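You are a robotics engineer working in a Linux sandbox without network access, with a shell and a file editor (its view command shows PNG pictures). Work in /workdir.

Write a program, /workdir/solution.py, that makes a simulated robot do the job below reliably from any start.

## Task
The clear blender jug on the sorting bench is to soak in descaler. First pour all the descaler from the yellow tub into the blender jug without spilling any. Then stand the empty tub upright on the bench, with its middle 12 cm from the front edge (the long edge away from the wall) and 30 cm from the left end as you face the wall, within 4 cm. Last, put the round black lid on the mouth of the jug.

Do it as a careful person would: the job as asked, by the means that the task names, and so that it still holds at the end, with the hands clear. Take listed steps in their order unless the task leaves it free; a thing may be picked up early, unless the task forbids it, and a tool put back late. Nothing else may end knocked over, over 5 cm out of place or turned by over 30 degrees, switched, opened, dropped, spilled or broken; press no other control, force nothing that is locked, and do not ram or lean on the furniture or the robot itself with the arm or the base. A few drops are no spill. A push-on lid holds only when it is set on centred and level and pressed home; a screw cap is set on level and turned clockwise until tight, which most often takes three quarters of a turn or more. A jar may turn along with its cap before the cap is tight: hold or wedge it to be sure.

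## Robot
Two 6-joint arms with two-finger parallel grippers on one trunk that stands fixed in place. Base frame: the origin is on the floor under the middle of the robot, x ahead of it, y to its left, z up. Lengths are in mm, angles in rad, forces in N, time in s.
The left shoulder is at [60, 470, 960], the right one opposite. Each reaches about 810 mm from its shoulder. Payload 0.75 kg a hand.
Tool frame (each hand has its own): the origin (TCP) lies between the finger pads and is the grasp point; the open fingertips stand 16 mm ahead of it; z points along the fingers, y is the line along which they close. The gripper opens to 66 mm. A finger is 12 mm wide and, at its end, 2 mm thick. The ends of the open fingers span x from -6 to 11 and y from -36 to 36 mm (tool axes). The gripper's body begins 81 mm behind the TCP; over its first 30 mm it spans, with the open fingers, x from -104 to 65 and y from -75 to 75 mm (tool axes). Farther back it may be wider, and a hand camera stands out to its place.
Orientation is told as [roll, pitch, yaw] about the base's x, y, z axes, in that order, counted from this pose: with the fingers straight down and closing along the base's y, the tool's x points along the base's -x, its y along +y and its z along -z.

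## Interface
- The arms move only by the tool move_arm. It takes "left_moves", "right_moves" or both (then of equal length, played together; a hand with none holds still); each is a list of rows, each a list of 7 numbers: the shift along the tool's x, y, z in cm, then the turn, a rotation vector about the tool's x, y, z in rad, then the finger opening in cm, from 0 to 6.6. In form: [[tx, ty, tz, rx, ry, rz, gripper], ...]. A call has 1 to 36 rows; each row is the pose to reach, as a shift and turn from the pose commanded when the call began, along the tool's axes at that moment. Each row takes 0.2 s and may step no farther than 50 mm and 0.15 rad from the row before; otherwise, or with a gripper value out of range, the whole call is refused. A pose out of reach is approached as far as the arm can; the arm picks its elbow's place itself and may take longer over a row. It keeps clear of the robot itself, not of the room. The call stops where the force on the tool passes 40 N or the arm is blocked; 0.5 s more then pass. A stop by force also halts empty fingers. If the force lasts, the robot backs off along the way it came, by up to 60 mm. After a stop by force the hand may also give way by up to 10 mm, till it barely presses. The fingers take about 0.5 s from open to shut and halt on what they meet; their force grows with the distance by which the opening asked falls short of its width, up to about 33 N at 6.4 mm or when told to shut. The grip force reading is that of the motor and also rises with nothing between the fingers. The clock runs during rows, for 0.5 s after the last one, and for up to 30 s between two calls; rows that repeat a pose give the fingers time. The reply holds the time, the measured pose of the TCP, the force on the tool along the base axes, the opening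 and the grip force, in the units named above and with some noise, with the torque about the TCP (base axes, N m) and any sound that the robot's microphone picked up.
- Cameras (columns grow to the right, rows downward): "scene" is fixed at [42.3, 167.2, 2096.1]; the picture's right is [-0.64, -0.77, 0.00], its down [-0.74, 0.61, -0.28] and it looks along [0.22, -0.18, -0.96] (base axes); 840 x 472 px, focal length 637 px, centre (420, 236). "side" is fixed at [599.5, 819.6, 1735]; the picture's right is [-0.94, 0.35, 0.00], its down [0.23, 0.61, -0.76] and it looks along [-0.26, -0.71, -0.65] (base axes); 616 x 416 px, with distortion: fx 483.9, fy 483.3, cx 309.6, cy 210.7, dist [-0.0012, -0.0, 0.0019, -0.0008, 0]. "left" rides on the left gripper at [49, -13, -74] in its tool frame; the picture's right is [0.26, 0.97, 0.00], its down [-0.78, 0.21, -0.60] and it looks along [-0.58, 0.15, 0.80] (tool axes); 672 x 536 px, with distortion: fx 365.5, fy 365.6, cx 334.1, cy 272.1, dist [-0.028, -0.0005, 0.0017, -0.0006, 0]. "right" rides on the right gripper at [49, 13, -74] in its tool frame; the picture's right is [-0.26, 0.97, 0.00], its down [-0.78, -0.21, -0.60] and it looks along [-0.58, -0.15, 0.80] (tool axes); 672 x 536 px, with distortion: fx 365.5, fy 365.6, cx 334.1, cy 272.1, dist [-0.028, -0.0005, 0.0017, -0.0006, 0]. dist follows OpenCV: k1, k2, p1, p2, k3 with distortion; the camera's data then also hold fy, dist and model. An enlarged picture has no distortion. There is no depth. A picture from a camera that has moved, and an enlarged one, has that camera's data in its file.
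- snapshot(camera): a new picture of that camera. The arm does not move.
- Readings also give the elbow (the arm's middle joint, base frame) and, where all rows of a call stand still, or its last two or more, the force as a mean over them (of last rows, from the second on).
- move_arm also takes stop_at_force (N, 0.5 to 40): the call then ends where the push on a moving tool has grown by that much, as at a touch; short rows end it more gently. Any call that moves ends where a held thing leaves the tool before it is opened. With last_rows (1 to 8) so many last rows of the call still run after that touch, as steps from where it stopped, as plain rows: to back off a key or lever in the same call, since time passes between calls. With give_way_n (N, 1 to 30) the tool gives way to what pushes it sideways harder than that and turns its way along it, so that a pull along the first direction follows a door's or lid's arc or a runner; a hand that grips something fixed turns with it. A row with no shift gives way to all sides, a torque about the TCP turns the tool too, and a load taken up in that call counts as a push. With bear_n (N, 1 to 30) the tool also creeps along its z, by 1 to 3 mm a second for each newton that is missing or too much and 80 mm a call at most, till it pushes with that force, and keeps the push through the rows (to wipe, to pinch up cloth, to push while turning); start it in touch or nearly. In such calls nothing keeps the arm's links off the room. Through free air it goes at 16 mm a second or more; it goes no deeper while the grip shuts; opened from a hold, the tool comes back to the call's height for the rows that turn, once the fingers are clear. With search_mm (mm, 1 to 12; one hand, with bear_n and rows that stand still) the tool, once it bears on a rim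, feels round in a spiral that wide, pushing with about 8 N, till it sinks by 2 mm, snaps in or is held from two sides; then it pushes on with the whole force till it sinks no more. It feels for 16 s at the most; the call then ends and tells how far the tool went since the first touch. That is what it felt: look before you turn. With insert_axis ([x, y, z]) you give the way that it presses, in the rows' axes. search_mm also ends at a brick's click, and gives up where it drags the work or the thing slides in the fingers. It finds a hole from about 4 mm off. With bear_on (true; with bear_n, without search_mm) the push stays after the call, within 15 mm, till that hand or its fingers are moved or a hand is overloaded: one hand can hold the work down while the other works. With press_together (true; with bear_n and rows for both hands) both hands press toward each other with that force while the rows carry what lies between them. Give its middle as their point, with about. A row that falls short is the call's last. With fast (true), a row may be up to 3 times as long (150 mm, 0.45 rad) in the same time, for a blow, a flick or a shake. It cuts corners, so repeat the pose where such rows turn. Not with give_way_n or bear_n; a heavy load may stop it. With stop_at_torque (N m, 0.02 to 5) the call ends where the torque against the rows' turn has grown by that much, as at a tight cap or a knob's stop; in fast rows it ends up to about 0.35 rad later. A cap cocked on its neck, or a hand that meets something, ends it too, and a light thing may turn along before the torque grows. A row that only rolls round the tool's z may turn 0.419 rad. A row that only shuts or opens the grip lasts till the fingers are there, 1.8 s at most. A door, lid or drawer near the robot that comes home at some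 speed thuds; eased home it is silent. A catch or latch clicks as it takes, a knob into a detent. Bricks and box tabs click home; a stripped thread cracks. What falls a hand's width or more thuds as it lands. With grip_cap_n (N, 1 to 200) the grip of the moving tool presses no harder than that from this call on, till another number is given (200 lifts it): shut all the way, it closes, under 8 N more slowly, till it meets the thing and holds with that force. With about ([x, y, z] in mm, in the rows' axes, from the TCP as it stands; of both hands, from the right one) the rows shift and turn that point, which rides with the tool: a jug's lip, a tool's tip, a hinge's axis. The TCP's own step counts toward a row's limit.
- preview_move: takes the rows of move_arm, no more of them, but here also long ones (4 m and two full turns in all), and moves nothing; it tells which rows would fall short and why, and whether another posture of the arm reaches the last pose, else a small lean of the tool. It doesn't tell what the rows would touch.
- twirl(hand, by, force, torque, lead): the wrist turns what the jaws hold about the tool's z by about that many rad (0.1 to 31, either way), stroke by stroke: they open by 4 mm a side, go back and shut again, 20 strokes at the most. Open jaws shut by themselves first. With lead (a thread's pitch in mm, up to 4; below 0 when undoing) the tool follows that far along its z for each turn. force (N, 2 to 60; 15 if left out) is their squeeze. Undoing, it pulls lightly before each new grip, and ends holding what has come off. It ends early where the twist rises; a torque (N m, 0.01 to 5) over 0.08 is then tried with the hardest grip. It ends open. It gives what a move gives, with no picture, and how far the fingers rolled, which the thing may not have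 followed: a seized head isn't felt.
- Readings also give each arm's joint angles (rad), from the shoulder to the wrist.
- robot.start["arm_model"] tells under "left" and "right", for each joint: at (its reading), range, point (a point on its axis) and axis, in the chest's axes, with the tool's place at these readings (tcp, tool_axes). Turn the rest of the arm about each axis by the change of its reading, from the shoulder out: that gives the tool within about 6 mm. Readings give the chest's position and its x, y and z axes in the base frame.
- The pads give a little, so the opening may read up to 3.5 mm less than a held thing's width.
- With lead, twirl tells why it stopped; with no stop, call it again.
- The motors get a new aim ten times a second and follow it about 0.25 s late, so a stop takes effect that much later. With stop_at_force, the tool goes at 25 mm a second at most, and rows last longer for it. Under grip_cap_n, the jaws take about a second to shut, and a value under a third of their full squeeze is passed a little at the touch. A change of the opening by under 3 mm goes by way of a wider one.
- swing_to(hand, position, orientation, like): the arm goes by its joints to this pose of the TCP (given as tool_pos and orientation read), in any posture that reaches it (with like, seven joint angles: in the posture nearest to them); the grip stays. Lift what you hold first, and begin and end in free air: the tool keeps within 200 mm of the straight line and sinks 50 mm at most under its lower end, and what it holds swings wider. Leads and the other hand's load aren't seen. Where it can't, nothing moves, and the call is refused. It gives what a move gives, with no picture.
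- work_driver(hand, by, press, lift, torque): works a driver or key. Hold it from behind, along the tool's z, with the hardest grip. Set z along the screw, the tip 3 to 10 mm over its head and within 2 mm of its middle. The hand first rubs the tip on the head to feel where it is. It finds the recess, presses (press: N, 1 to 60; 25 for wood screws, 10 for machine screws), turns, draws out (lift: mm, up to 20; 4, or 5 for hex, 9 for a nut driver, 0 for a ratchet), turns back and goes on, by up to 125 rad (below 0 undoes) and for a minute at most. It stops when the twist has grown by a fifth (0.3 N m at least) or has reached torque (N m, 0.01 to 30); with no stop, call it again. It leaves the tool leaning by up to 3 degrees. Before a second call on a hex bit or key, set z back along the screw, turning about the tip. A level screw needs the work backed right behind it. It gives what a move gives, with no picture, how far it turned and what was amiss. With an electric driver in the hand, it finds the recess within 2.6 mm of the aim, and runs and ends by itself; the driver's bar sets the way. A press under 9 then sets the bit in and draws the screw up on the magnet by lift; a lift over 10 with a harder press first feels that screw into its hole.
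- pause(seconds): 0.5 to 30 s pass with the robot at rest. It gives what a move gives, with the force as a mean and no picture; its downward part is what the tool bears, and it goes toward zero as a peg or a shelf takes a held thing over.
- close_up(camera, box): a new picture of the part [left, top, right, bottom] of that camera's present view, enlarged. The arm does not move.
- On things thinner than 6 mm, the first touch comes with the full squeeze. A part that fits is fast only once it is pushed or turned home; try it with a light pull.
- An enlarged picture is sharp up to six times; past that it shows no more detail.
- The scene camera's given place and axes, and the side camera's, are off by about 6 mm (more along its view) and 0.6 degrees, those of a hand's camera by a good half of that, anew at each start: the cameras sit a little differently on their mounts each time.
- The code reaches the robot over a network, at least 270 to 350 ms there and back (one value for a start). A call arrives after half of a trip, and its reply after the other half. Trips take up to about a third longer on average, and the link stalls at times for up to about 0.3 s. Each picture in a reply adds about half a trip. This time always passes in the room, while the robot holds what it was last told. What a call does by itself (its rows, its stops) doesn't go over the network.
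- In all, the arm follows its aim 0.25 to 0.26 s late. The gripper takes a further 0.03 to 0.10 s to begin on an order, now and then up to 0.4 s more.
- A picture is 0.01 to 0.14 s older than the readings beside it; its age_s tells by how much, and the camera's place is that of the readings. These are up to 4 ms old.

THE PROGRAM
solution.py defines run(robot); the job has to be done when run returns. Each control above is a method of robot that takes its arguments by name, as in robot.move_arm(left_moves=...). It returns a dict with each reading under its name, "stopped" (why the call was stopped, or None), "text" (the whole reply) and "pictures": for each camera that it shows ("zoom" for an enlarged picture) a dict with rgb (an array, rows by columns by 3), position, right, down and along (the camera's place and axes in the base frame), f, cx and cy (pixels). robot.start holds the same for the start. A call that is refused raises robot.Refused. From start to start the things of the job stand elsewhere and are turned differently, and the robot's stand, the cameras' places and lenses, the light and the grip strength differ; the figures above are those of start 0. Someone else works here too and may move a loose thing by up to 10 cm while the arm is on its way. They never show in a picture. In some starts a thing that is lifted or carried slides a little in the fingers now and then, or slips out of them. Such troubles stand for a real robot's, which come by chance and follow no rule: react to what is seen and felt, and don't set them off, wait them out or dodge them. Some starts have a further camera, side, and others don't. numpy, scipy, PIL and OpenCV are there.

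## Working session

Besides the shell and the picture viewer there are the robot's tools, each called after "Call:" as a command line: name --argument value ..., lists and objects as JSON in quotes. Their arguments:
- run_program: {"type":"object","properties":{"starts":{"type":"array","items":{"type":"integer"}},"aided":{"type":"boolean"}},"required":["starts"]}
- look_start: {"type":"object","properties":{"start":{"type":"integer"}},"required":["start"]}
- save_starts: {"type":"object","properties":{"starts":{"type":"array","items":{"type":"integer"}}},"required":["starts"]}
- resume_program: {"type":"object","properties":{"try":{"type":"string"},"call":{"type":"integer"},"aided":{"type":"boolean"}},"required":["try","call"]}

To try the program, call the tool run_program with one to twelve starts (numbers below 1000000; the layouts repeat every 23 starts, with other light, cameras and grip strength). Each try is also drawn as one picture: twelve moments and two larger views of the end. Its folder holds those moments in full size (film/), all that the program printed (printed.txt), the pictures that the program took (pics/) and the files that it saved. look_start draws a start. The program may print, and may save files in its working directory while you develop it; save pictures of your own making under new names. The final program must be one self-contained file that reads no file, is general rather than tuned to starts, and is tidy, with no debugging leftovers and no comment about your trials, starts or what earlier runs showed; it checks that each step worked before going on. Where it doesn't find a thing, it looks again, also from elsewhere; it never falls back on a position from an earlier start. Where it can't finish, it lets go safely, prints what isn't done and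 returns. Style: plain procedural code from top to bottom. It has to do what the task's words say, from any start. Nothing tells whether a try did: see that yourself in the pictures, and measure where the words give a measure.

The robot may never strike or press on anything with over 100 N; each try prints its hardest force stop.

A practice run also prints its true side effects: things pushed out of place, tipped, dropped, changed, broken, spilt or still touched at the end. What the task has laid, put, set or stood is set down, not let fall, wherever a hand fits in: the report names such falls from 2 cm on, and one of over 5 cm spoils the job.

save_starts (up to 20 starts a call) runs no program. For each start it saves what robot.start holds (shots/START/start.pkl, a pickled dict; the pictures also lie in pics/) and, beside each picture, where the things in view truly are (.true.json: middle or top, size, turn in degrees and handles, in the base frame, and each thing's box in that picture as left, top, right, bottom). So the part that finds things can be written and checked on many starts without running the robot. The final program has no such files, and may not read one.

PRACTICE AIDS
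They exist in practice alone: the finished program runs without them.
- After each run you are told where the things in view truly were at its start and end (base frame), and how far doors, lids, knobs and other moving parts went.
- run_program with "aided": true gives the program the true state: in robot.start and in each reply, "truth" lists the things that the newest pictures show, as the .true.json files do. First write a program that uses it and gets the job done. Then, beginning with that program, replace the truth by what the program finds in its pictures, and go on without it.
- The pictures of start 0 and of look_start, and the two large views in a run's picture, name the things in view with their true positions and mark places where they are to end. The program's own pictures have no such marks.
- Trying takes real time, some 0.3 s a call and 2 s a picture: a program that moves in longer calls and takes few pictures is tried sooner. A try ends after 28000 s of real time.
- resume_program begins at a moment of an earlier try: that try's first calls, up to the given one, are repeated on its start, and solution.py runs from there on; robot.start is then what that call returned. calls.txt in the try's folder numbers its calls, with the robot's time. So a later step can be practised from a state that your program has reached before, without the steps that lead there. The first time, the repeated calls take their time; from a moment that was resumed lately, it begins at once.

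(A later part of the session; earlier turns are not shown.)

```bash
cd /workdir; mkdir -p dev out; cat > dev/summ.py <<'E'
import json,pickle,sys,numpy as np
for s in range(40):
    d=pickle.load(open(f'shots/{s}/start.pkl','rb'))
    t={x['name']:x for x in json.load(open(f'shots/{s}/pics/000_scene.true.json'))['things']}
    b=t['sorting bench'];tu=t['flat cell tub'];j=t['blender jug'];l=t['blender lid']
    sc=d['pictures']['scene']
    print(s,'bench',b['top'],b['size'],b['yaw'],'| tub',tu['centre'],tu['size'],tu['yaw'],'| jug',j['centre'],j['size'],j['yaw'],j['handles'],'| lid',l['centre'],l['size'])
    print('    ',[(k,v['centre'],v.get('yaw')) for k,v in t.items() if k not in('sorting bench','flat cell tub','blender jug','blender lid') and 'switch' not in k and 'button' not in k], list(d['pictures']), sc['position'],sc['f'],sc['rgb'].shape,d['left_tool_pos'],d['right_tool_pos'],d['chest position'])
E
python3 dev/summ.py; python3 -c "import scipy,cv2,numpy,PIL;print(scipy.__version__,cv2.__version__,numpy.__version__,PIL.__version__)"; python3 -c "import matplotlib"; free -g
```

```text
0 bench [480.0, -120.0, 860.0] [700.0, 460.0] -90.0 | tub [383.0, -68.0, 900.0] [130.0, 100.0, 80.0] -4.0 | jug [341.0, 164.0, 963.0] [190.0, 136.0, 205.0] -47.0 [[398.0, 103.0, 987.0]] | lid [646.0, 76.0, 879.0] [148.0, 144.0, 39.0]
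     [('scrap scale', [343.0, -290.0, 990.0], -90.0), ('ball bearing', [503.0, 214.0, 864.0], -6.0)] ['scene', 'right', 'left', 'side'] [  42.3  167.2 2096.1] 636.8 (472, 840, 3) [300.5, 470.1, 1158.0] [300.4, -470.0, 1158.6] [0.2, -0.0, 959.9]
1 bench [480.0, -220.0, 860.0] [700.0, 460.0] -90.0 | tub [336.0, -175.0, 900.0] [130.0, 100.0, 80.0] 11.0 | jug [340.0, 50.0, 963.0] [190.0, 136.0, 205.0] -158.0 [[263.0, 19.0, 987.0]] | lid [631.0, -14.0, 879.0] [148.0, 144.0, 39.0]
     [('scrap scale', [398.0, -390.0, 990.0], -90.0)] ['scene', 'right', 'left', 'side'] [ 139.9   84.2 2178.6] 648.4 (472, 840, 3) [300.6, 470.2, 1157.9] [300.6, -469.7, 1158.3] [0.0, -0.1, 959.9]
2 bench [530.0, -270.0, 860.0] [700.0, 460.0] -90.0 | tub [476.0, -200.0, 900.0] [130.0, 100.0, 80.0] 0.0 | jug [449.0, -4.0, 963.0] [190.0, 136.0, 205.0] -56.0 [[495.0, -73.0, 987.0]] | lid [653.0, -109.0, 879.0] [148.0, 144.0, 39.0]
     [('scrap scale', [431.0, -440.0, 990.0], -90.0)] ['scene', 'right', 'left', 'side'] [ 423.9 -286.  2222.1] 448.4 (472, 840, 3) [300.6, 470.3, 1158.0] [300.5, -470.3, 1158.5] [-0.0, -0.1, 960.0]
3 bench [707.0, -28.0, 860.0] [700.0, 460.0] -45.0 | tub [543.0, -93.0, 900.0] [130.0, 100.0, 80.0] 0.0 | jug [415.0, 78.0, 963.0] [190.0, 136.0, 205.0] -1.0 [[498.0, 77.0, 987.0]] | lid [715.0, 197.0, 879.0] [148.0, 144.0, 39.0]
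     [('ball bearing', [482.0, 219.0, 864.0], 39.0)] ['scene', 'right', 'left', 'side'] [ 593.4  155.3 2156.7] 553.6 (472, 840, 3) [300.2, 470.2, 1158.0] [300.5, -470.3, 1158.3] [0.1, -0.0, 959.9]
4 bench [480.0, -170.0, 860.0] [700.0, 460.0] -90.0 | tub [291.0, -97.0, 900.0] [130.0, 100.0, 80.0] 33.0 | jug [359.0, 114.0, 963.0] [190.0, 136.0, 205.0] -53.0 [[409.0, 47.0, 987.0]] | lid [614.0, -91.0, 879.0] [148.0, 144.0, 39.0]
     [('scrap scale', [368.0, -340.0, 990.0], -90.0)] ['scene', 'right', 'left', 'side'] [ 172.2  221.1 2143.8] 648.4 (472, 840, 3) [300.2, 470.2, 1157.9] [300.6, -469.9, 1158.7] [0.1, 0.1, 960.0]
5 bench [480.0, -220.0, 860.0] [700.0, 460.0] -90.0 | tub [315.0, -145.0, 900.0] [130.0, 100.0, 80.0] -86.0 | jug [353.0, 59.0, 963.0] [190.0, 136.0, 205.0] -64.0 [[388.0, -15.0, 987.0]] | lid [589.0, -127.0, 879.0] [148.0, 144.0, 39.0]
     [('scrap scale', [397.0, -390.0, 990.0], -90.0)] ['scene', 'right', 'left', 'side'] [  82.1   -5.8 2168.8] 648.4 (472, 840, 3) [300.4, 470.3, 1157.7] [300.6, -470.3, 1158.3] [0.0, 0.0, 959.9]
6 bench [530.0, -170.0, 860.0] [700.0, 460.0] -90.0 | tub [389.0, -109.0, 900.0] [130.0, 100.0, 80.0] 105.0 | jug [351.0, 59.0, 963.0] [190.0, 136.0, 205.0] 178.0 [[268.0, 62.0, 987.0]] | lid [681.0, -94.0, 879.0] [148.0, 144.0, 39.0]
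     [('scrap scale', [396.0, -340.0, 990.0], -90.0)] ['scene', 'right', 'left', 'side'] [ 138.6  -63.6 2150.1] 648.4 (472, 840, 3) [300.3, 470.5, 1157.7] [300.6, -470.0, 1157.8] [-0.1, -0.1, 960.0]
7 bench [530.0, -270.0, 860.0] [700.0, 460.0] -90.0 | tub [453.0, -203.0, 900.0] [130.0, 100.0, 80.0] 87.0 | jug [397.0, -4.0, 963.0] [190.0, 136.0, 205.0] -48.0 [[452.0, -65.0, 987.0]] | lid [631.0, -189.0, 879.0] [148.0, 144.0, 39.0]
     [('scrap scale', [436.0, -440.0, 990.0], -90.0)] ['scene', 'right', 'left', 'side'] [ 284.6  268.6 2171.4] 648.4 (472, 840, 3) [300.5, 470.6, 1158.1] [300.4, -470.0, 1158.1] [0.1, -0.1, 960.0]
8 bench [480.0, -220.0, 860.0] [700.0, 460.0] -90.0 | tub [324.0, -166.0, 900.0] [130.0, 100.0, 80.0] 118.0 | jug [371.0, 39.0, 963.0] [190.0, 136.0, 205.0] -20.0 [[449.0, 10.0, 987.0]] | lid [618.0, -50.0, 879.0] [148.0, 144.0, 39.0]
     [('scrap scale', [391.0, -390.0, 990.0], -90.0)] ['scene', 'right', 'left', 'side'] [ 488.7  216.8 2179.5] 610.6 (472, 840, 3) [300.2, 470.3, 1158.0] [300.7, -469.5, 1158.0] [0.1, 0.1, 960.0]
9 bench [480.0, -220.0, 860.0] [700.0, 460.0] -90.0 | tub [403.0, -172.0, 900.0] [130.0, 100.0, 80.0] 27.0 | jug [383.0, 55.0, 963.0] [190.0, 136.0, 205.0] 21.0 [[461.0, 85.0, 987.0]] | lid [627.0, -177.0, 879.0] [148.0, 144.0, 39.0]
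     [('scrap scale', [376.0, -390.0, 990.0], -90.0)] ['scene', 'right', 'left', 'side'] [  80.  -315.  2134.7] 648.4 (472, 840, 3) [300.7, 470.5, 1158.2] [300.7, -470.0, 1158.0] [0.2, -0.1, 960.0]
10 bench [480.0, -220.0, 860.0] [700.0, 460.0] -90.0 | tub [441.0, -111.0, 900.0] [130.0, 100.0, 80.0] 178.0 | jug [356.0, 86.0, 963.0] [190.0, 136.0, 205.0] 14.0 [[437.0, 106.0, 987.0]] | lid [656.0, -115.0, 879.0] [148.0, 144.0, 39.0]
     [('scrap scale', [411.0, -390.0, 990.0], -90.0)] ['scene', 'right', 'left', 'side'] [ 211.5  237.7 2162.3] 648.4 (472, 840, 3) [300.1, 470.2, 1158.0] [300.2, -469.8, 1158.9] [0.1, 0.2, 960.0]
11 bench [480.0, -170.0, 860.0] [700.0, 460.0] -90.0 | tub [297.0, -122.0, 900.0] [130.0, 100.0, 80.0] 14.0 | jug [286.0, 87.0, 963.0] [190.0, 136.0, 205.0] 96.0 [[278.0, 169.0, 987.0]] | lid [612.0, -122.0, 879.0] [148.0, 144.0, 39.0]
     [('scrap scale', [370.0, -340.0, 990.0], -90.0)] ['scene', 'right', 'left', 'side'] [ 267.5  -83.3 2185. ] 464.8 (472, 840, 3) [300.0, 470.2, 1158.5] [300.6, -470.1, 1158.2] [0.1, 0.1, 960.2]
12 bench [480.0, -220.0, 860.0] [700.0, 460.0] -90.0 | tub [330.0, -149.0, 900.0] [130.0, 100.0, 80.0] 31.0 | jug [308.0, 68.0, 963.0] [190.0, 136.0, 205.0] 172.0 [[226.0, 80.0, 987.0]] | lid [638.0, -97.0, 879.0] [148.0, 144.0, 39.0]
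     [('scrap scale', [387.0, -390.0, 990.0], -90.0)] ['scene', 'right', 'left', 'side'] [ 512.3  170.4 2193. ] 641.1 (472, 840, 3) [300.4, 469.9, 1158.3] [300.6, -470.6, 1158.5] [-0.1, 0.0, 960.1]
13 bench [480.0, -220.0, 860.0] [700.0, 460.0] -90.0 | tub [427.0, -180.0, 900.0] [130.0, 100.0, 80.0] -16.0 | jug [403.0, 39.0, 963.0] [190.0, 136.0, 205.0] -17.0 [[483.0, 15.0, 987.0]] | lid [638.0, -71.0, 879.0] [148.0, 144.0, 39.0]
     [('scrap scale', [435.0, -423.0, 990.0], -90.0)] ['scene', 'right', 'left', 'side'] [ 578.1   94.  2202.1] 553.6 (472, 840, 3) [300.5, 469.7, 1158.1] [300.5, -470.6, 1158.6] [0.0, 0.1, 960.1]
14 bench [480.0, -120.0, 860.0] [700.0, 460.0] -90.0 | tub [368.0, -44.0, 900.0] [130.0, 100.0, 80.0] 138.0 | jug [315.0, 134.0, 963.0] [190.0, 136.0, 205.0] -173.0 [[233.0, 125.0, 987.0]] | lid [582.0, 83.0, 879.0] [148.0, 144.0, 39.0]
     [('scrap scale', [373.0, -290.0, 990.0], -90.0)] ['scene', 'right', 'left', 'side'] [ 561.1 -311.8 2116.2] 521.2 (472, 840, 3) [300.4, 470.0, 1157.7] [300.7, -470.2, 1158.1] [0.1, 0.0, 959.9]
15 bench [480.0, -170.0, 860.0] [700.0, 460.0] -90.0 | tub [310.0, -113.0, 900.0] [130.0, 100.0, 80.0] -20.0 | jug [394.0, 111.0, 963.0] [190.0, 136.0, 205.0] 53.0 [[445.0, 177.0, 987.0]] | lid [657.0, -60.0, 879.0] [148.0, 144.0, 39.0]
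     [('scrap scale', [395.0, -340.0, 990.0], -90.0)] ['scene', 'right', 'left', 'side'] [  16.8 -181.9 2111.1] 648.4 (472, 840, 3) [300.6, 470.7, 1157.6] [300.4, -469.7, 1158.3] [-0.0, -0.1, 959.9]
16 bench [480.0, -220.0, 860.0] [700.0, 460.0] -90.0 | tub [484.0, -148.0, 900.0] [130.0, 100.0, 80.0] 12.0 | jug [472.0, 37.0, 963.0] [190.0, 136.0, 205.0] -96.0 [[463.0, -45.0, 987.0]] | lid [657.0, -60.0, 879.0] [148.0, 144.0, 39.0]
     [('scrap scale', [462.0, -390.0, 990.0], -90.0)] ['scene', 'right', 'left', 'side'] [ 340.6  -37.6 2221.7] 508.7 (472, 840, 3) [300.4, 469.8, 1157.8] [300.6, -470.4, 1158.8] [0.1, -0.1, 960.1]
17 bench [480.0, -220.0, 860.0] [700.0, 460.0] -90.0 | tub [450.0, -135.0, 900.0] [130.0, 100.0, 80.0] -102.0 | jug [394.0, 74.0, 963.0] [190.0, 136.0, 205.0] -17.0 [[473.0, 50.0, 987.0]] | lid [648.0, -81.0, 879.0] [148.0, 144.0, 39.0]
     [('scrap scale', [380.0, -390.0, 990.0], -90.0)] ['scene', 'right', 'left', 'side'] [  19.8  -34.5 2148.3] 648.4 (472, 840, 3) [300.6, 469.7, 1158.0] [300.4, -470.4, 1158.3] [-0.1, 0.2, 960.2]
18 bench [480.0, -120.0, 860.0] [700.0, 460.0] -90.0 | tub [404.0, -35.0, 900.0] [130.0, 100.0, 80.0] 179.0 | jug [400.0, 143.0, 963.0] [190.0, 136.0, 205.0] 165.0 [[319.0, 164.0, 987.0]] | lid [630.0, 4.0, 879.0] [148.0, 144.0, 39.0]
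     [('scrap scale', [404.0, -290.0, 990.0], -90.0)] ['scene', 'right', 'left', 'side'] [ 326.7 -372.5 2108.6] 479.4 (472, 840, 3) [300.7, 470.1, 1157.9] [300.7, -469.7, 1158.2] [0.0, -0.1, 959.9]
19 bench [530.0, -270.0, 860.0] [700.0, 460.0] -90.0 | tub [409.0, -177.0, 900.0] [130.0, 100.0, 80.0] 27.0 | jug [411.0, 22.0, 963.0] [190.0, 136.0, 205.0] 35.0 [[479.0, 69.0, 987.0]] | lid [659.0, -133.0, 879.0] [148.0, 144.0, 39.0]
     [('scrap scale', [438.0, -440.0, 990.0], -90.0)] ['scene', 'right', 'left', 'side'] [ 239.  -442.3 2155.1] 451.3 (472, 840, 3) [300.5, 470.1, 1157.8] [300.6, -469.7, 1158.0] [0.0, -0.0, 960.1]
20 bench [480.0, -220.0, 860.0] [700.0, 460.0] -90.0 | tub [387.0, -142.0, 900.0] [130.0, 100.0, 80.0] -100.0 | jug [377.0, 77.0, 963.0] [190.0, 136.0, 205.0] 17.0 [[456.0, 101.0, 987.0]] | lid [645.0, -97.0, 879.0] [148.0, 144.0, 39.0]
     [('scrap scale', [403.0, -390.0, 990.0], -90.0)] ['scene', 'right', 'left', 'side'] [ 327.9  340.4 2149. ] 648.4 (472, 840, 3) [300.3, 469.8, 1158.3] [300.5, -470.0, 1158.2] [0.1, 0.0, 960.1]
21 bench [530.0, -220.0, 860.0] [700.0, 460.0] -90.0 | tub [401.0, -173.0, 900.0] [130.0, 100.0, 80.0] -90.0 | jug [370.0, 74.0, 963.0] [190.0, 136.0, 205.0] -83.0 [[381.0, -8.0, 987.0]] | lid [676.0, -197.0, 879.0] [148.0, 144.0, 39.0]
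     [('scrap scale', [432.0, -390.0, 990.0], -90.0)] ['scene', 'right', 'left', 'side'] [ 306.2  293.1 2152.3] 648.4 (472, 840, 3) [300.1, 469.6, 1158.2] [300.5, -470.0, 1158.2] [0.0, 0.1, 959.9]
22 bench [480.0, -170.0, 860.0] [700.0, 460.0] -90.0 | tub [387.0, -112.0, 900.0] [130.0, 100.0, 80.0] -78.0 | jug [310.0, 117.0, 963.0] [190.0, 136.0, 205.0] -61.0 [[350.0, 44.0, 987.0]] | lid [603.0, 10.0, 879.0] [148.0, 144.0, 39.0]
     [('scrap scale', [376.0, -340.0, 990.0], -90.0)] ['scene', 'right', 'left', 'side'] [ 202.1   -7.2 2178.7] 547.4 (472, 840, 3) [300.1, 470.2, 1158.2] [300.4, -469.9, 1158.1] [-0.0, 0.2, 959.9]
23 bench [480.0, -120.0, 860.0] [700.0, 460.0] -90.0 | tub [383.0, -68.0, 900.0] [130.0, 100.0, 80.0] -4.0 | jug [341.0, 164.0, 963.0] [190.0, 136.0, 205.0] -47.0 [[398.0, 103.0, 987.0]] | lid [646.0, 76.0, 879.0] [148.0, 144.0, 39.0]
     [('scrap scale', [343.0, -290.0, 990.0], -90.0), ('ball bearing', [503.0, 214.0, 864.0], -6.0)] ['scene', 'right', 'left', 'side'] [ 359.3   50.7 2177. ] 637.4 (472, 840, 3) [300.4, 469.9, 1157.9] [300.3, -469.7, 1158.6] [0.0, 0.1, 959.9]
24 bench [480.0, -220.0, 860.0] [700.0, 460.0] -90.0 | tub [336.0, -175.0, 900.0] [130.0, 100.0, 80.0] 11.0 | jug [340.0, 50.0, 963.0] [190.0, 136.0, 205.0] -158.0 [[263.0, 19.0, 987.0]] | lid [631.0, -14.0, 879.0] [148.0, 144.0, 39.0]
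     [('scrap scale', [398.0, -390.0, 990.0], -90.0)] ['scene', 'right', 'left', 'side'] [ 359.5  198.  2189.4] 648.4 (472, 840, 3) [300.5, 470.2, 1157.8] [300.5, -469.7, 1158.1] [0.2, -0.1, 960.0]
25 bench [530.0, -270.0, 860.0] [700.0, 460.0] -90.0 | tub [476.0, -200.0, 900.0] [130.0, 100.0, 80.0] 0.0 | jug [449.0, -4.0, 963.0] [190.0, 136.0, 205.0] -56.0 [[495.0, -73.0, 987.0]] | lid [653.0, -109.0, 879.0] [148.0, 144.0, 39.0]
     [('scrap scale', [431.0, -440.0, 990.0], -90.0)] ['scene', 'right', 'left', 'side'] [ 268.5  -79.8 2226.5] 648.4 (472, 840, 3) [300.3, 470.2, 1158.1] [300.4, -470.3, 1158.4] [-0.1, 0.1, 960.0]
26 bench [707.0, -28.0, 860.0] [700.0, 460.0] -45.0 | tub [543.0, -93.0, 900.0] [130.0, 100.0, 80.0] 0.0 | jug [415.0, 78.0, 963.0] [190.0, 136.0, 205.0] -1.0 [[498.0, 77.0, 987.0]] | lid [715.0, 197.0, 879.0] [148.0, 144.0, 39.0]
     [('ball bearing', [482.0, 219.0, 864.0], 39.0)] ['scene', 'right', 'left', 'side'] [ 389.2 -113.8 2175.3] 648.4 (472, 840, 3) [300.5, 470.1, 1158.1] [300.5, -470.2, 1158.3] [0.0, -0.1, 960.0]
27 bench [480.0, -170.0, 860.0] [700.0, 460.0] -90.0 | tub [291.0, -97.0, 900.0] [130.0, 100.0, 80.0] 33.0 | jug [359.0, 114.0, 963.0] [190.0, 136.0, 205.0] -53.0 [[409.0, 47.0, 987.0]] | lid [614.0, -91.0, 879.0] [148.0, 144.0, 39.0]
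     [('scrap scale', [368.0, -340.0, 990.0], -90.0)] ['scene', 'right', 'left', 'side'] [ 178.4   55.2 2172.1] 545.9 (472, 840, 3) [300.3, 470.0, 1158.0] [300.6, -469.8, 1158.6] [-0.1, -0.2, 960.0]
28 bench [480.0, -220.0, 860.0] [700.0, 460.0] -90.0 | tub [315.0, -145.0, 900.0] [130.0, 100.0, 80.0] -86.0 | jug [353.0, 59.0, 963.0] [190.0, 136.0, 205.0] -64.0 [[388.0, -15.0, 987.0]] | lid [589.0, -127.0, 879.0] [148.0, 144.0, 39.0]
     [('scrap scale', [397.0, -390.0, 990.0], -90.0)] ['scene', 'right', 'left', 'side'] [ 134.3 -138.2 2180.7] 648.4 (472, 840, 3) [300.4, 470.3, 1157.7] [300.8, -470.1, 1158.4] [0.0, 0.1, 960.0]
29 bench [530.0, -170.0, 860.0] [700.0, 460.0] -90.0 | tub [389.0, -109.0, 900.0] [130.0, 100.0, 80.0] 105.0 | jug [351.0, 59.0, 963.0] [190.0, 136.0, 205.0] 178.0 [[268.0, 62.0, 987.0]] | lid [681.0, -94.0, 879.0] [148.0, 144.0, 39.0]
     [('scrap scale', [396.0, -340.0, 990.0], -90.0)] ['scene', 'right', 'left', 'side'] [ 436.1 -411.9 2125.2] 471.6 (472, 840, 3) [300.4, 470.4, 1157.9] [300.4, -470.0, 1157.8] [0.1, 0.1, 960.0]
30 bench [530.0, -270.0, 860.0] [700.0, 460.0] -90.0 | tub [453.0, -203.0, 900.0] [130.0, 100.0, 80.0] 87.0 | jug [397.0, -4.0, 963.0] [190.0, 136.0, 205.0] -48.0 [[452.0, -65.0, 987.0]] | lid [631.0, -189.0, 879.0] [148.0, 144.0, 39.0]
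     [('scrap scale', [436.0, -440.0, 990.0], -90.0)] ['scene', 'right', 'left', 'side'] [ 435.2   12.1 2237.3] 513.9 (472, 840, 3) [300.4, 470.4, 1158.2] [300.3, -470.0, 1158.3] [-0.1, -0.0, 960.1]
31 bench [480.0, -220.0, 860.0] [700.0, 460.0] -90.0 | tub [324.0, -166.0, 900.0] [130.0, 100.0, 80.0] 118.0 | jug [371.0, 39.0, 963.0] [190.0, 136.0, 205.0] -20.0 [[449.0, 10.0, 987.0]] | lid [618.0, -50.0, 879.0] [148.0, 144.0, 39.0]
     [('scrap scale', [391.0, -390.0, 990.0], -90.0)] ['scene', 'right', 'left', 'side'] [ 438.9 -123.4 2214.7] 648.4 (472, 840, 3) [300.1, 470.3, 1158.1] [300.9, -469.6, 1158.0] [0.1, -0.2, 960.1]
32 bench [480.0, -220.0, 860.0] [700.0, 460.0] -90.0 | tub [403.0, -172.0, 900.0] [130.0, 100.0, 80.0] 27.0 | jug [383.0, 55.0, 963.0] [190.0, 136.0, 205.0] 21.0 [[461.0, 85.0, 987.0]] | lid [627.0, -177.0, 879.0] [148.0, 144.0, 39.0]
     [('scrap scale', [376.0, -390.0, 990.0], -90.0)] ['scene', 'right', 'left', 'side'] [  55.3   99.4 2150.3] 648.4 (472, 840, 3) [300.5, 470.6, 1158.2] [300.6, -470.0, 1157.9] [0.1, -0.0, 959.9]
33 bench [480.0, -220.0, 860.0] [700.0, 460.0] -90.0 | tub [441.0, -111.0, 900.0] [130.0, 100.0, 80.0] 178.0 | jug [356.0, 86.0, 963.0] [190.0, 136.0, 205.0] 14.0 [[437.0, 106.0, 987.0]] | lid [656.0, -115.0, 879.0] [148.0, 144.0, 39.0]
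     [('scrap scale', [411.0, -390.0, 990.0], -90.0)] ['scene', 'right', 'left', 'side'] [ 317.  -114.9 2215.5] 607.3 (472, 840, 3) [300.3, 470.3, 1158.4] [300.2, -469.7, 1158.6] [-0.2, 0.0, 959.9]
34 bench [480.0, -170.0, 860.0] [700.0, 460.0] -90.0 | tub [297.0, -122.0, 900.0] [130.0, 100.0, 80.0] 14.0 | jug [286.0, 87.0, 963.0] [190.0, 136.0, 205.0] 96.0 [[278.0, 169.0, 987.0]] | lid [612.0, -122.0, 879.0] [148.0, 144.0, 39.0]
     [('scrap scale', [370.0, -340.0, 990.0], -90.0)] ['scene', 'right', 'left', 'side'] [ 174.8  -50.7 2172.2] 613.8 (472, 840, 3) [300.1, 469.9, 1158.3] [300.6, -470.2, 1158.3] [0.2, -0.1, 960.1]
35 bench [480.0, -220.0, 860.0] [700.0, 460.0] -90.0 | tub [330.0, -149.0, 900.0] [130.0, 100.0, 80.0] 31.0 | jug [308.0, 68.0, 963.0] [190.0, 136.0, 205.0] 172.0 [[226.0, 80.0, 987.0]] | lid [638.0, -97.0, 879.0] [148.0, 144.0, 39.0]
     [('scrap scale', [387.0, -390.0, 990.0], -90.0)] ['scene', 'right', 'left', 'side'] [ 592.3 -105.  2203.6] 532.8 (472, 840, 3) [300.4, 470.1, 1158.5] [300.7, -470.8, 1158.6] [-0.0, 0.2, 960.1]
36 bench [480.0, -220.0, 860.0] [700.0, 460.0] -90.0 | tub [427.0, -180.0, 900.0] [130.0, 100.0, 80.0] -16.0 | jug [403.0, 39.0, 963.0] [190.0, 136.0, 205.0] -17.0 [[483.0, 15.0, 987.0]] | lid [638.0, -71.0, 879.0] [148.0, 144.0, 39.0]
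     [('scrap scale', [435.0, -423.0, 990.0], -90.0)] ['scene', 'right', 'left', 'side'] [ 256.8 -408.3 2149.6] 477.6 (472, 840, 3) [300.5, 469.6, 1158.3] [300.3, -470.4, 1158.7] [-0.2, 0.1, 960.1]
37 bench [480.0, -120.0, 860.0] [700.0, 460.0] -90.0 | tub [368.0, -44.0, 900.0] [130.0, 100.0, 80.0] 138.0 | jug [315.0, 134.0, 963.0] [190.0, 136.0, 205.0] -173.0 [[233.0, 125.0, 987.0]] | lid [582.0, 83.0, 879.0] [148.0, 144.0, 39.0]
     [('scrap scale', [373.0, -290.0, 990.0], -90.0)] ['scene', 'right', 'left', 'side'] [ 116.  -280.6 2097. ] 494.3 (472, 840, 3) [300.5, 470.1, 1157.5] [300.6, -470.0, 1158.3] [-0.0, 0.0, 960.0]
38 bench [480.0, -170.0, 860.0] [700.0, 460.0] -90.0 | tub [310.0, -113.0, 900.0] [130.0, 100.0, 80.0] -20.0 | jug [394.0, 111.0, 963.0] [190.0, 136.0, 205.0] 53.0 [[445.0, 177.0, 987.0]] | lid [657.0, -60.0, 879.0] [148.0, 144.0, 39.0]
     [('scrap scale', [395.0, -340.0, 990.0], -90.0)] ['scene', 'right', 'left', 'side'] [  39.1  -42.9 2132.4] 648.4 (472, 840, 3) [300.5, 470.6, 1157.9] [300.3, -469.9, 1158.3] [0.0, -0.0, 960.1]
39 bench [480.0, -220.0, 860.0] [700.0, 460.0] -90.0 | tub [484.0, -148.0, 900.0] [130.0, 100.0, 80.0] 12.0 | jug [472.0, 37.0, 963.0] [190.0, 136.0, 205.0] -96.0 [[463.0, -45.0, 987.0]] | lid [657.0, -60.0, 879.0] [148.0, 144.0, 39.0]
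     [('scrap scale', [462.0, -390.0, 990.0], -90.0)] ['scene', 'right', 'left', 'side'] [ 427.1   45.9 2220.8] 648.4 (472, 840, 3) [300.5, 469.8, 1157.6] [300.4, -470.5, 1159.0] [0.0, -0.1, 959.8]
1.16.1 4.12.0 2.3.5 12.3.0
               total        used        free      shared  buff/cache   available
Mem:               3           0           3           0           0           3
Swap:              0           0           0Traceback (most recent call last):
  File "<string>", line 1, in <module>
    import matplotlib
ModuleNotFoundError: No module named 'matplotlib'
```

```bash
cd /workdir; mkdir -p dev out; cat > dev/mont.py <<'E'
import sys
from PIL import Image, ImageDraw
def mont(files,out,cols=3,w=640,labels=None):
    ims=[Image.open(f).convert('RGB') if isinstance(f,str) else Image.fromarray(f) for f in files]
    ims=[im.resize((w,int(im.height*w/im.width)),Image.LANCZOS) for im in ims]
    h=max(im.height for im in ims)
    rows=(len(ims)+cols-1)//cols
    M=Image.new('RGB',(cols*w,rows*h))
    for i,im in enumerate(ims):
        d=ImageDraw.Draw(im); t=labels[i] if labels else (files[i] if isinstance(files[i],str) else str(i))
        d.rectangle((0,0,6*len(t)+4,12),fill=(0,0,0)); d.text((2,0),t,fill=(255,255,0))
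        M.paste(im,((i%cols)*w,(i//cols)*h))
    M.save(out)
if __name__=='__main__':
    mont(sys.argv[4:],sys.argv[1],int(sys.argv[2]),int(sys.argv[3]))
E
python3 dev/mont.py out/m1.png 3 640 $(for s in $(seq 0 11); do echo shots/$s/pics/000_scene.png; done); python3 dev/mont.py out/m2.png 3 640 $(for s in $(seq 12 23); do echo shots/$s/pics/000_scene.png; done)
```

```text
(no output)
```

View /workdir/out/m1.png

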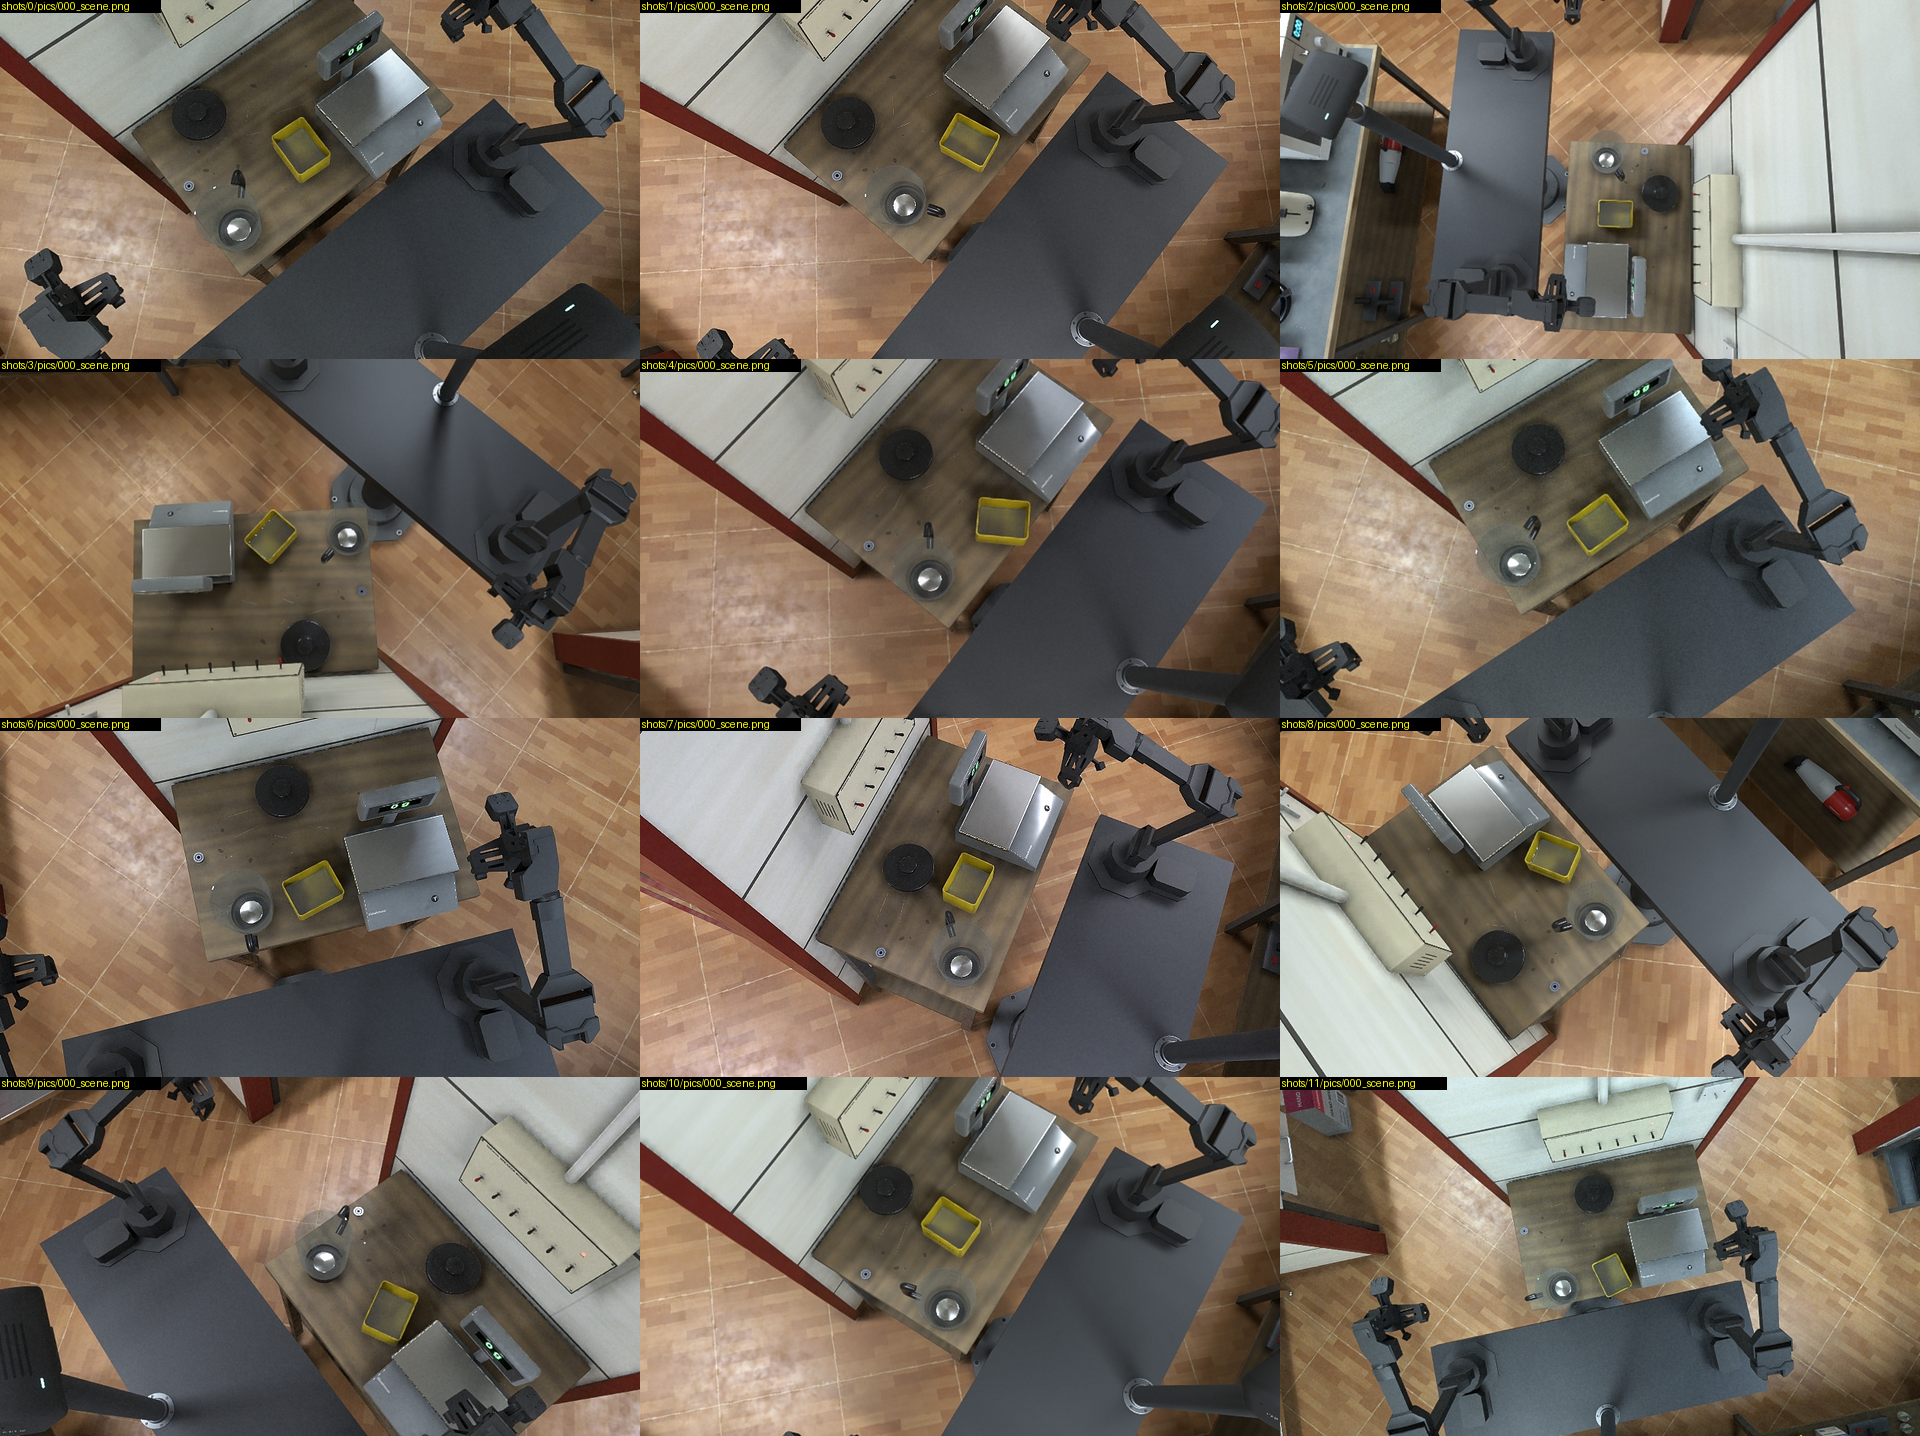

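View /workdir/out/m2.png

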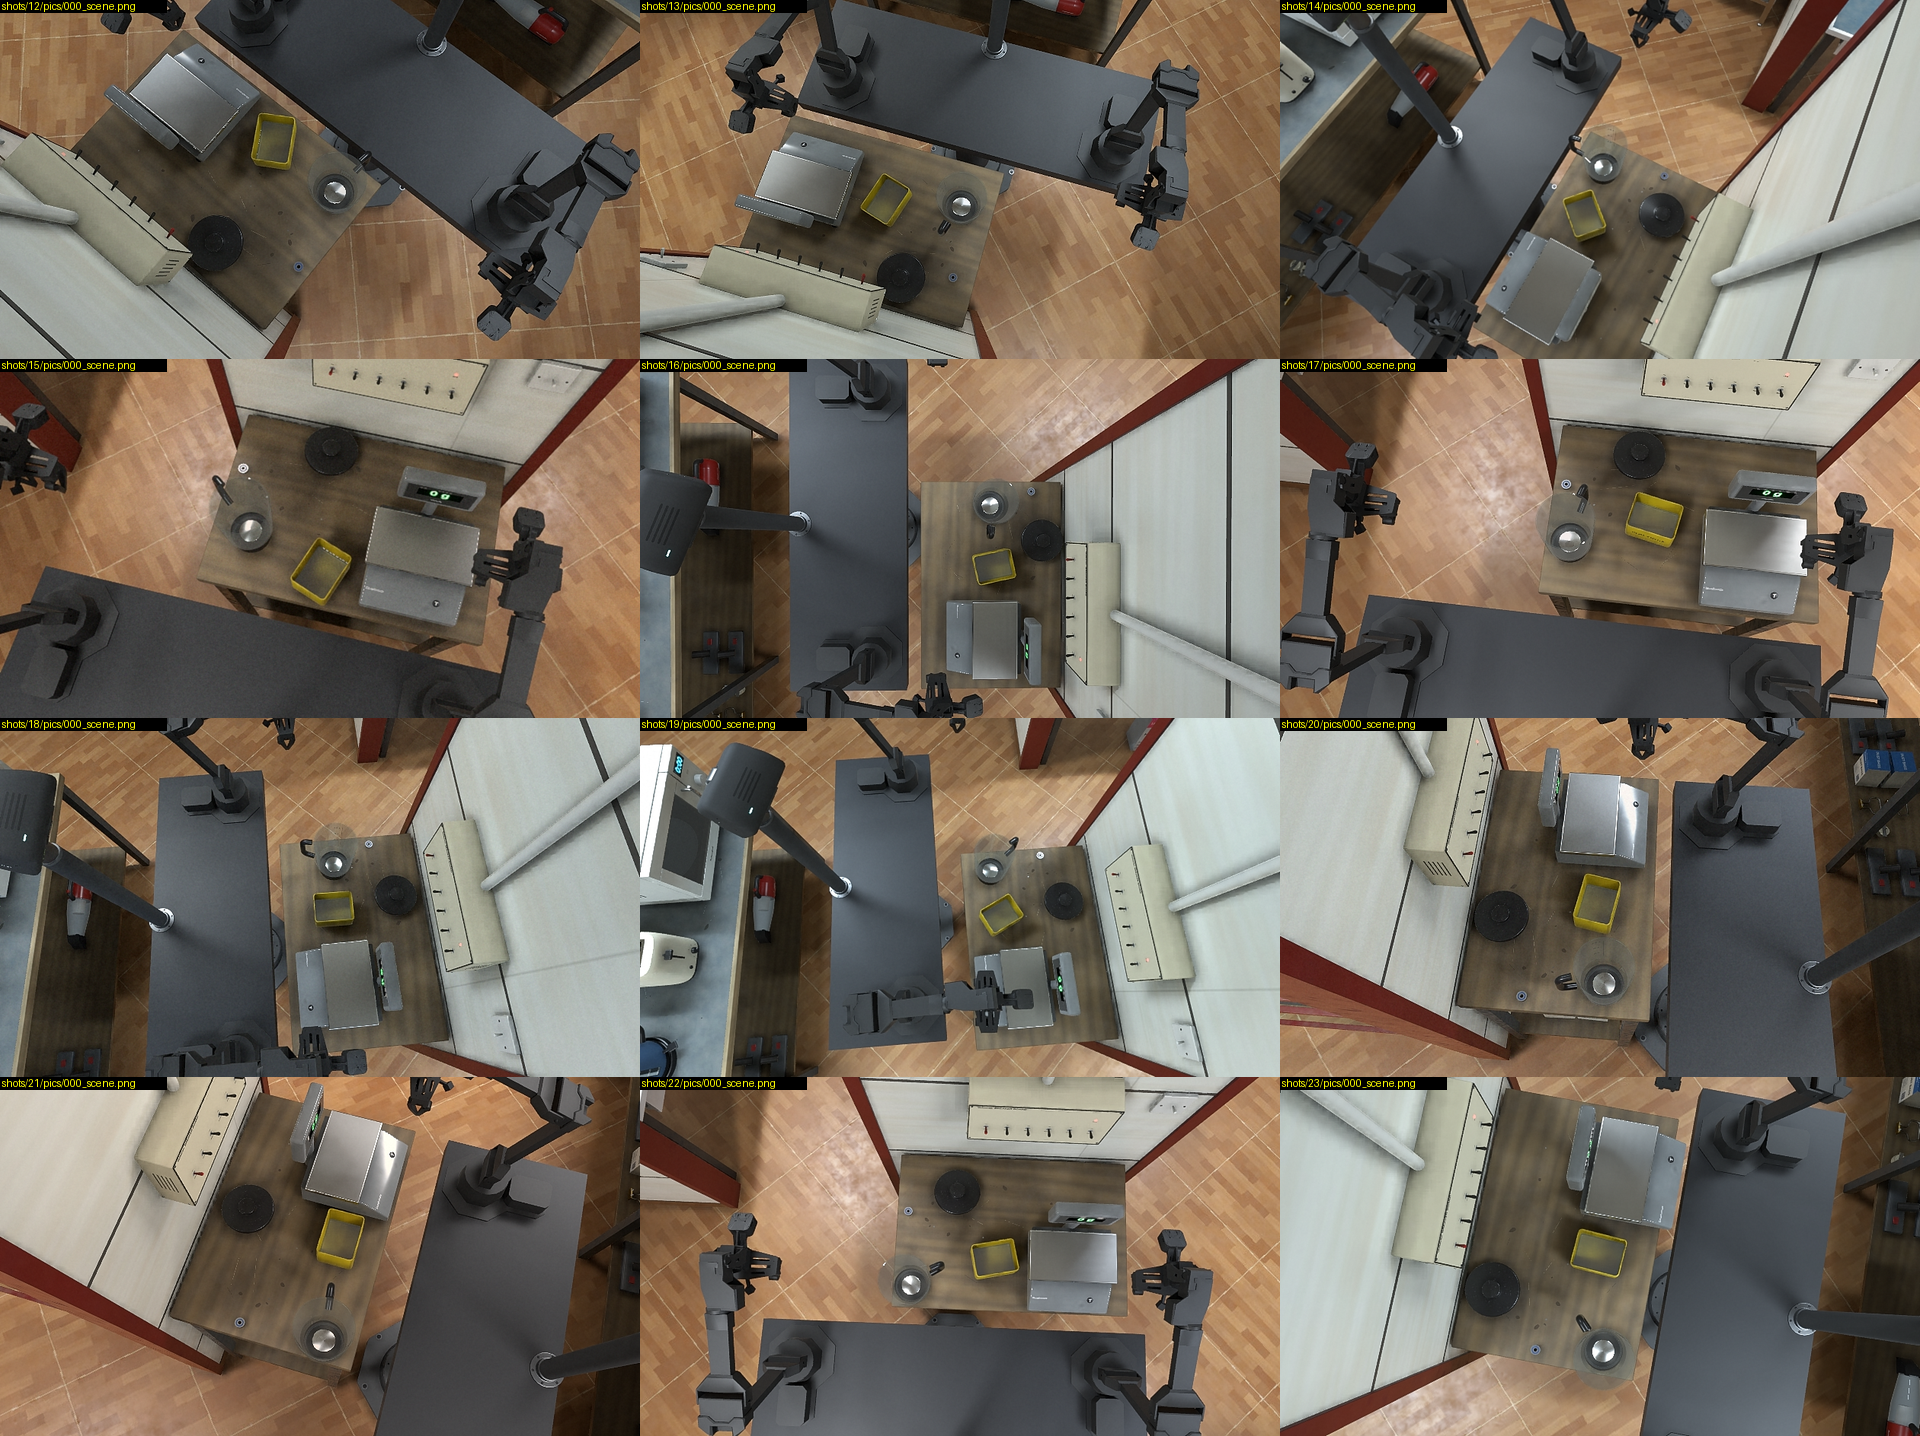

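```bash
cd /workdir; cat > solution.py <<'E'
import numpy as np, time, pickle, os
from scipy.spatial.transform import Rotation as Rot
from PIL import Image
R0=np.diag([-1.,1,-1])
def pose(r,h):
    return np.array(r[h+'_tool_pos']), Rot.from_euler('xyz',r[h+'_orientation']).as_matrix()@R0
def proj(c,p):
    d=np.array(p)-c['position']; z=d@c['along']
    return np.array([c['cx']+c['f']*(d@c['right'])/z, c['cy']+c['f']*(d@c['down'])/z])
def run(robot):
    s=robot.start
    print(os.getcwd(), [k for k in dir(robot) if not k.startswith('_')])
    T={t['name']:t for t in s['truth']}
    for cam in ('scene','side'):
        c=s['pictures'][cam]
        for n in ('flat cell tub','blender jug','blender lid'):
            u=proj(c,T[n]['centre']); w=70
            t=time.time()
            r=robot.close_up(camera=cam,box=[int(u[0]-w),int(u[1]-w),int(u[0]+w),int(u[1]+w)])
            print(cam,n,time.time()-t,r['text'],{k:{a:(b.shape if a=='rgb' else b) for a,b in p.items()} for k,p in r['pictures'].items()})
    t=time.time()
    r=robot.move_arm(left_moves=[[0,0,-1*i,0,0,0,6.6] for i in range(1,6)])
    print(time.time()-t,r['text'],list(r),list(r['pictures']))
    t=time.time()
    r=robot.move_arm(left_moves=[[0,0,0,0,0,0,0]]*4)
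    print(time.time()-t,r['text'],list(r['pictures']))
    r=robot.preview_move(left_moves=[[-60,0,0,0,0,0,0]])
    print(r)
    t=time.time()
    r=robot.pause(seconds=0.5)
    print(time.time()-t,r['text'],list(r['pictures']))
    r=robot.snapshot(camera='left')
    print(r['text'],list(r))
E
```

```text
(no output)
```

Call:
run_program --starts '[0]' --aided true

```text
start 0: the program ran to its end; ended at 10 s after 11 calls; force stops 0; side effects: none; picture: runs/003_start0/film.png
truly, at the start (base frame, mm): flat cell tub middle [383.0, -68.0, 900.0], turned -4.0 degrees; blender jug middle [341.0, 164.0, 963.0], turned -47.0 degrees; sorting bench top [480.0, -120.0, 860.0], turned -90.0 degrees; blender lid middle [646.0, 76.0, 879.0], turned -120.0 degrees; scrap scale tare button middle [239.0, -350.0, 924.0], slid to -0.0 (shut 0.0, open 2.0); scrap scale middle [343.0, -290.0, 990.0], turned -90.0 degrees; breaker board till switch middle [646.0, -255.0, 1235.0], turned to 44.0 degrees (shut 0.0, open 44.0); ball bearing middle [503.0, 214.0, 864.0], turned -6.0 degrees; breaker board test switch middle [646.0, -205.0, 1235.0], turned to 44.0 degrees (shut 0.0, open 44.0)
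truly, at the end (base frame, mm): flat cell tub middle [383.0, -68.0, 900.0], turned -4.0 degrees; blender jug middle [341.0, 164.0, 963.0], turned -47.0 degrees; sorting bench top [480.0, -120.0, 860.0], turned -90.0 degrees; blender lid middle [646.0, 76.0, 879.0], turned -120.0 degrees; scrap scale tare button middle [239.0, -350.0, 924.0], slid to -0.0 (shut 0.0, open 2.0); scrap scale middle [343.0, -290.0, 990.0], turned -90.0 degrees; breaker board till switch middle [646.0, -255.0, 1235.0], turned to 44.0 degrees (shut 0.0, open 44.0); breaker board test switch middle [646.0, -205.0, 1235.0], turned to 44.0 degrees (shut 0.0, open 44.0)
truly, parts that move: scrap scale tare button slides from 0 (shut) to 2 (open) mm: -0 at the start, -0 to -0 on the way, -0 at the end; breaker board till switch turns from 0 (shut) to 44 (open) degrees: 44 at the start, 44 to 44 on the way, 44 at the end; breaker board test switch turns from 0 (shut) to 44 (open) degrees: 44 at the start, 44 to 44 on the way, 44 at the end
reaches the last pose from here)', 'left hand would fall short': 'row 1 (row 1: joint 5 at its end (1 is at the shoulder); short by 460.0 mm and 0.0 rad; no clear posture reaches the last pose from here)', 'truth': [{'name': 'flat cell tub', 'centre': [383.0, -68.0, 900.0], 'size': [130.0, 100.0, 80.0], 'yaw': -4.0, 'tilt': 0, 'foot_top_z': [860.0, 940.0]}, {'name': 'blender jug', 'centre': [341.0, 164.0, 963.0], 'size': [190.0, 136.0, 205.0], 'yaw': -47.0, 'tilt': 0, 'foot_top_z': [860.0, 1065.0], 'handles': [[398.0, 103.0, 987.0]]}, {'name': 'sorting bench', 'top': [480.0, -120.0, 860.0], 'size': [700.0, 460.0], 'yaw': -90.0}, {'name': 'blender lid', 'centre': [646.0, 76.0, 879.0], 'size': [148.0, 144.0, 39.0], 'yaw': -120.0, 'tilt': 0, 'foot_top_z': [860.0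, 899.0], 'handles': [[646.0, 76.0, 893.0]]}, {'name': 'scrap scale tare button', 'centre': [239.0, -350.0, 924.0], 'handles': [[239.0, -350.0, 926.0]], 'moves': 'slides', 'axis': [0.51, 0.0, -0.86], 'now': -0.0, 'shut_open': [0.0, 2.0]}, {'name': 'scrap scale', 'centre': [343.0, -290.0, 990.0], 'size': [260.0, 280.0, 260.0], 'yaw': -90.0, 'tilt': 0, 'foot_top_z': [860.0, 1120.0]}, {'name': 'breaker board till switch', 'centre': [646.0, -255.0, 1235.0], 'handles': [[641.0, -255.0, 1237.0]], 'moves': 'turns', 'axis': [0.0, 1.0, 0.0], 'pivot': [660.0, -255.0, 1230.0], 'now': 44.0, 'shut_open': [0.0, 44.0]}, {'name': 'breaker board test switch', 'centre': [646.0, -205.0, 1235.0], 'handles': [[641.0, -205.0, 1237.0]], 'moves': 'turns', 'axis': [0.0, 1.0, 0.0], 'pivot': [660.0, -205.0, 1230.0], 'now': 44.0, 'shut_open': [0.0, 44.0]}], 'pictures': {}}
1.2046992778778076 time_s: 9.0
left_tool_pos: [298.7, 470.0, 1207.8]
left_orientation: [0.002, 0.0, 0.003]
left_wrist_force: [-6.0, -0.6, -7.0]
left_mean force: [-5.16, -1.1, -6.32]
left_moment: [-0.08, 0.01, -0.03]
left_gripper_width: 0.0
left_finger_force: 23.6
left_joint angles: [0.0, -0.278, 0.0, 1.353, -0.002, 2.068, 0.002]
left_elbow: [34.9, 470.0, 1265.1]
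right_tool_pos: [300.6, -470.0, 1158.7]
right_orientation: [0.003, 0.003, 0.001]
right_wrist_force: [-1.3, -0.3, -0.6]
right_mean force: [-1.08, 0.58, -0.81]
right_moment: [-0.08, 0.02, -0.05]
right_gripper_width: 66.0
right_finger_force: 0.1
right_joint angles: [-0.002, -0.337, 0.0, 1.583, 0.003, 1.901, -0.005]
right_elbow: [17.0, -470.1, 1262.8]
chest position: [0.2, -0.0, 959.9]
chest axes: [[1.0, 0.0, 0.0], [0.0, 1.0, 0.0], [0.0, 0.0, 1.0]] []
taken ['stopped', 'text', 'taken', 'truth', 'pictures']
```

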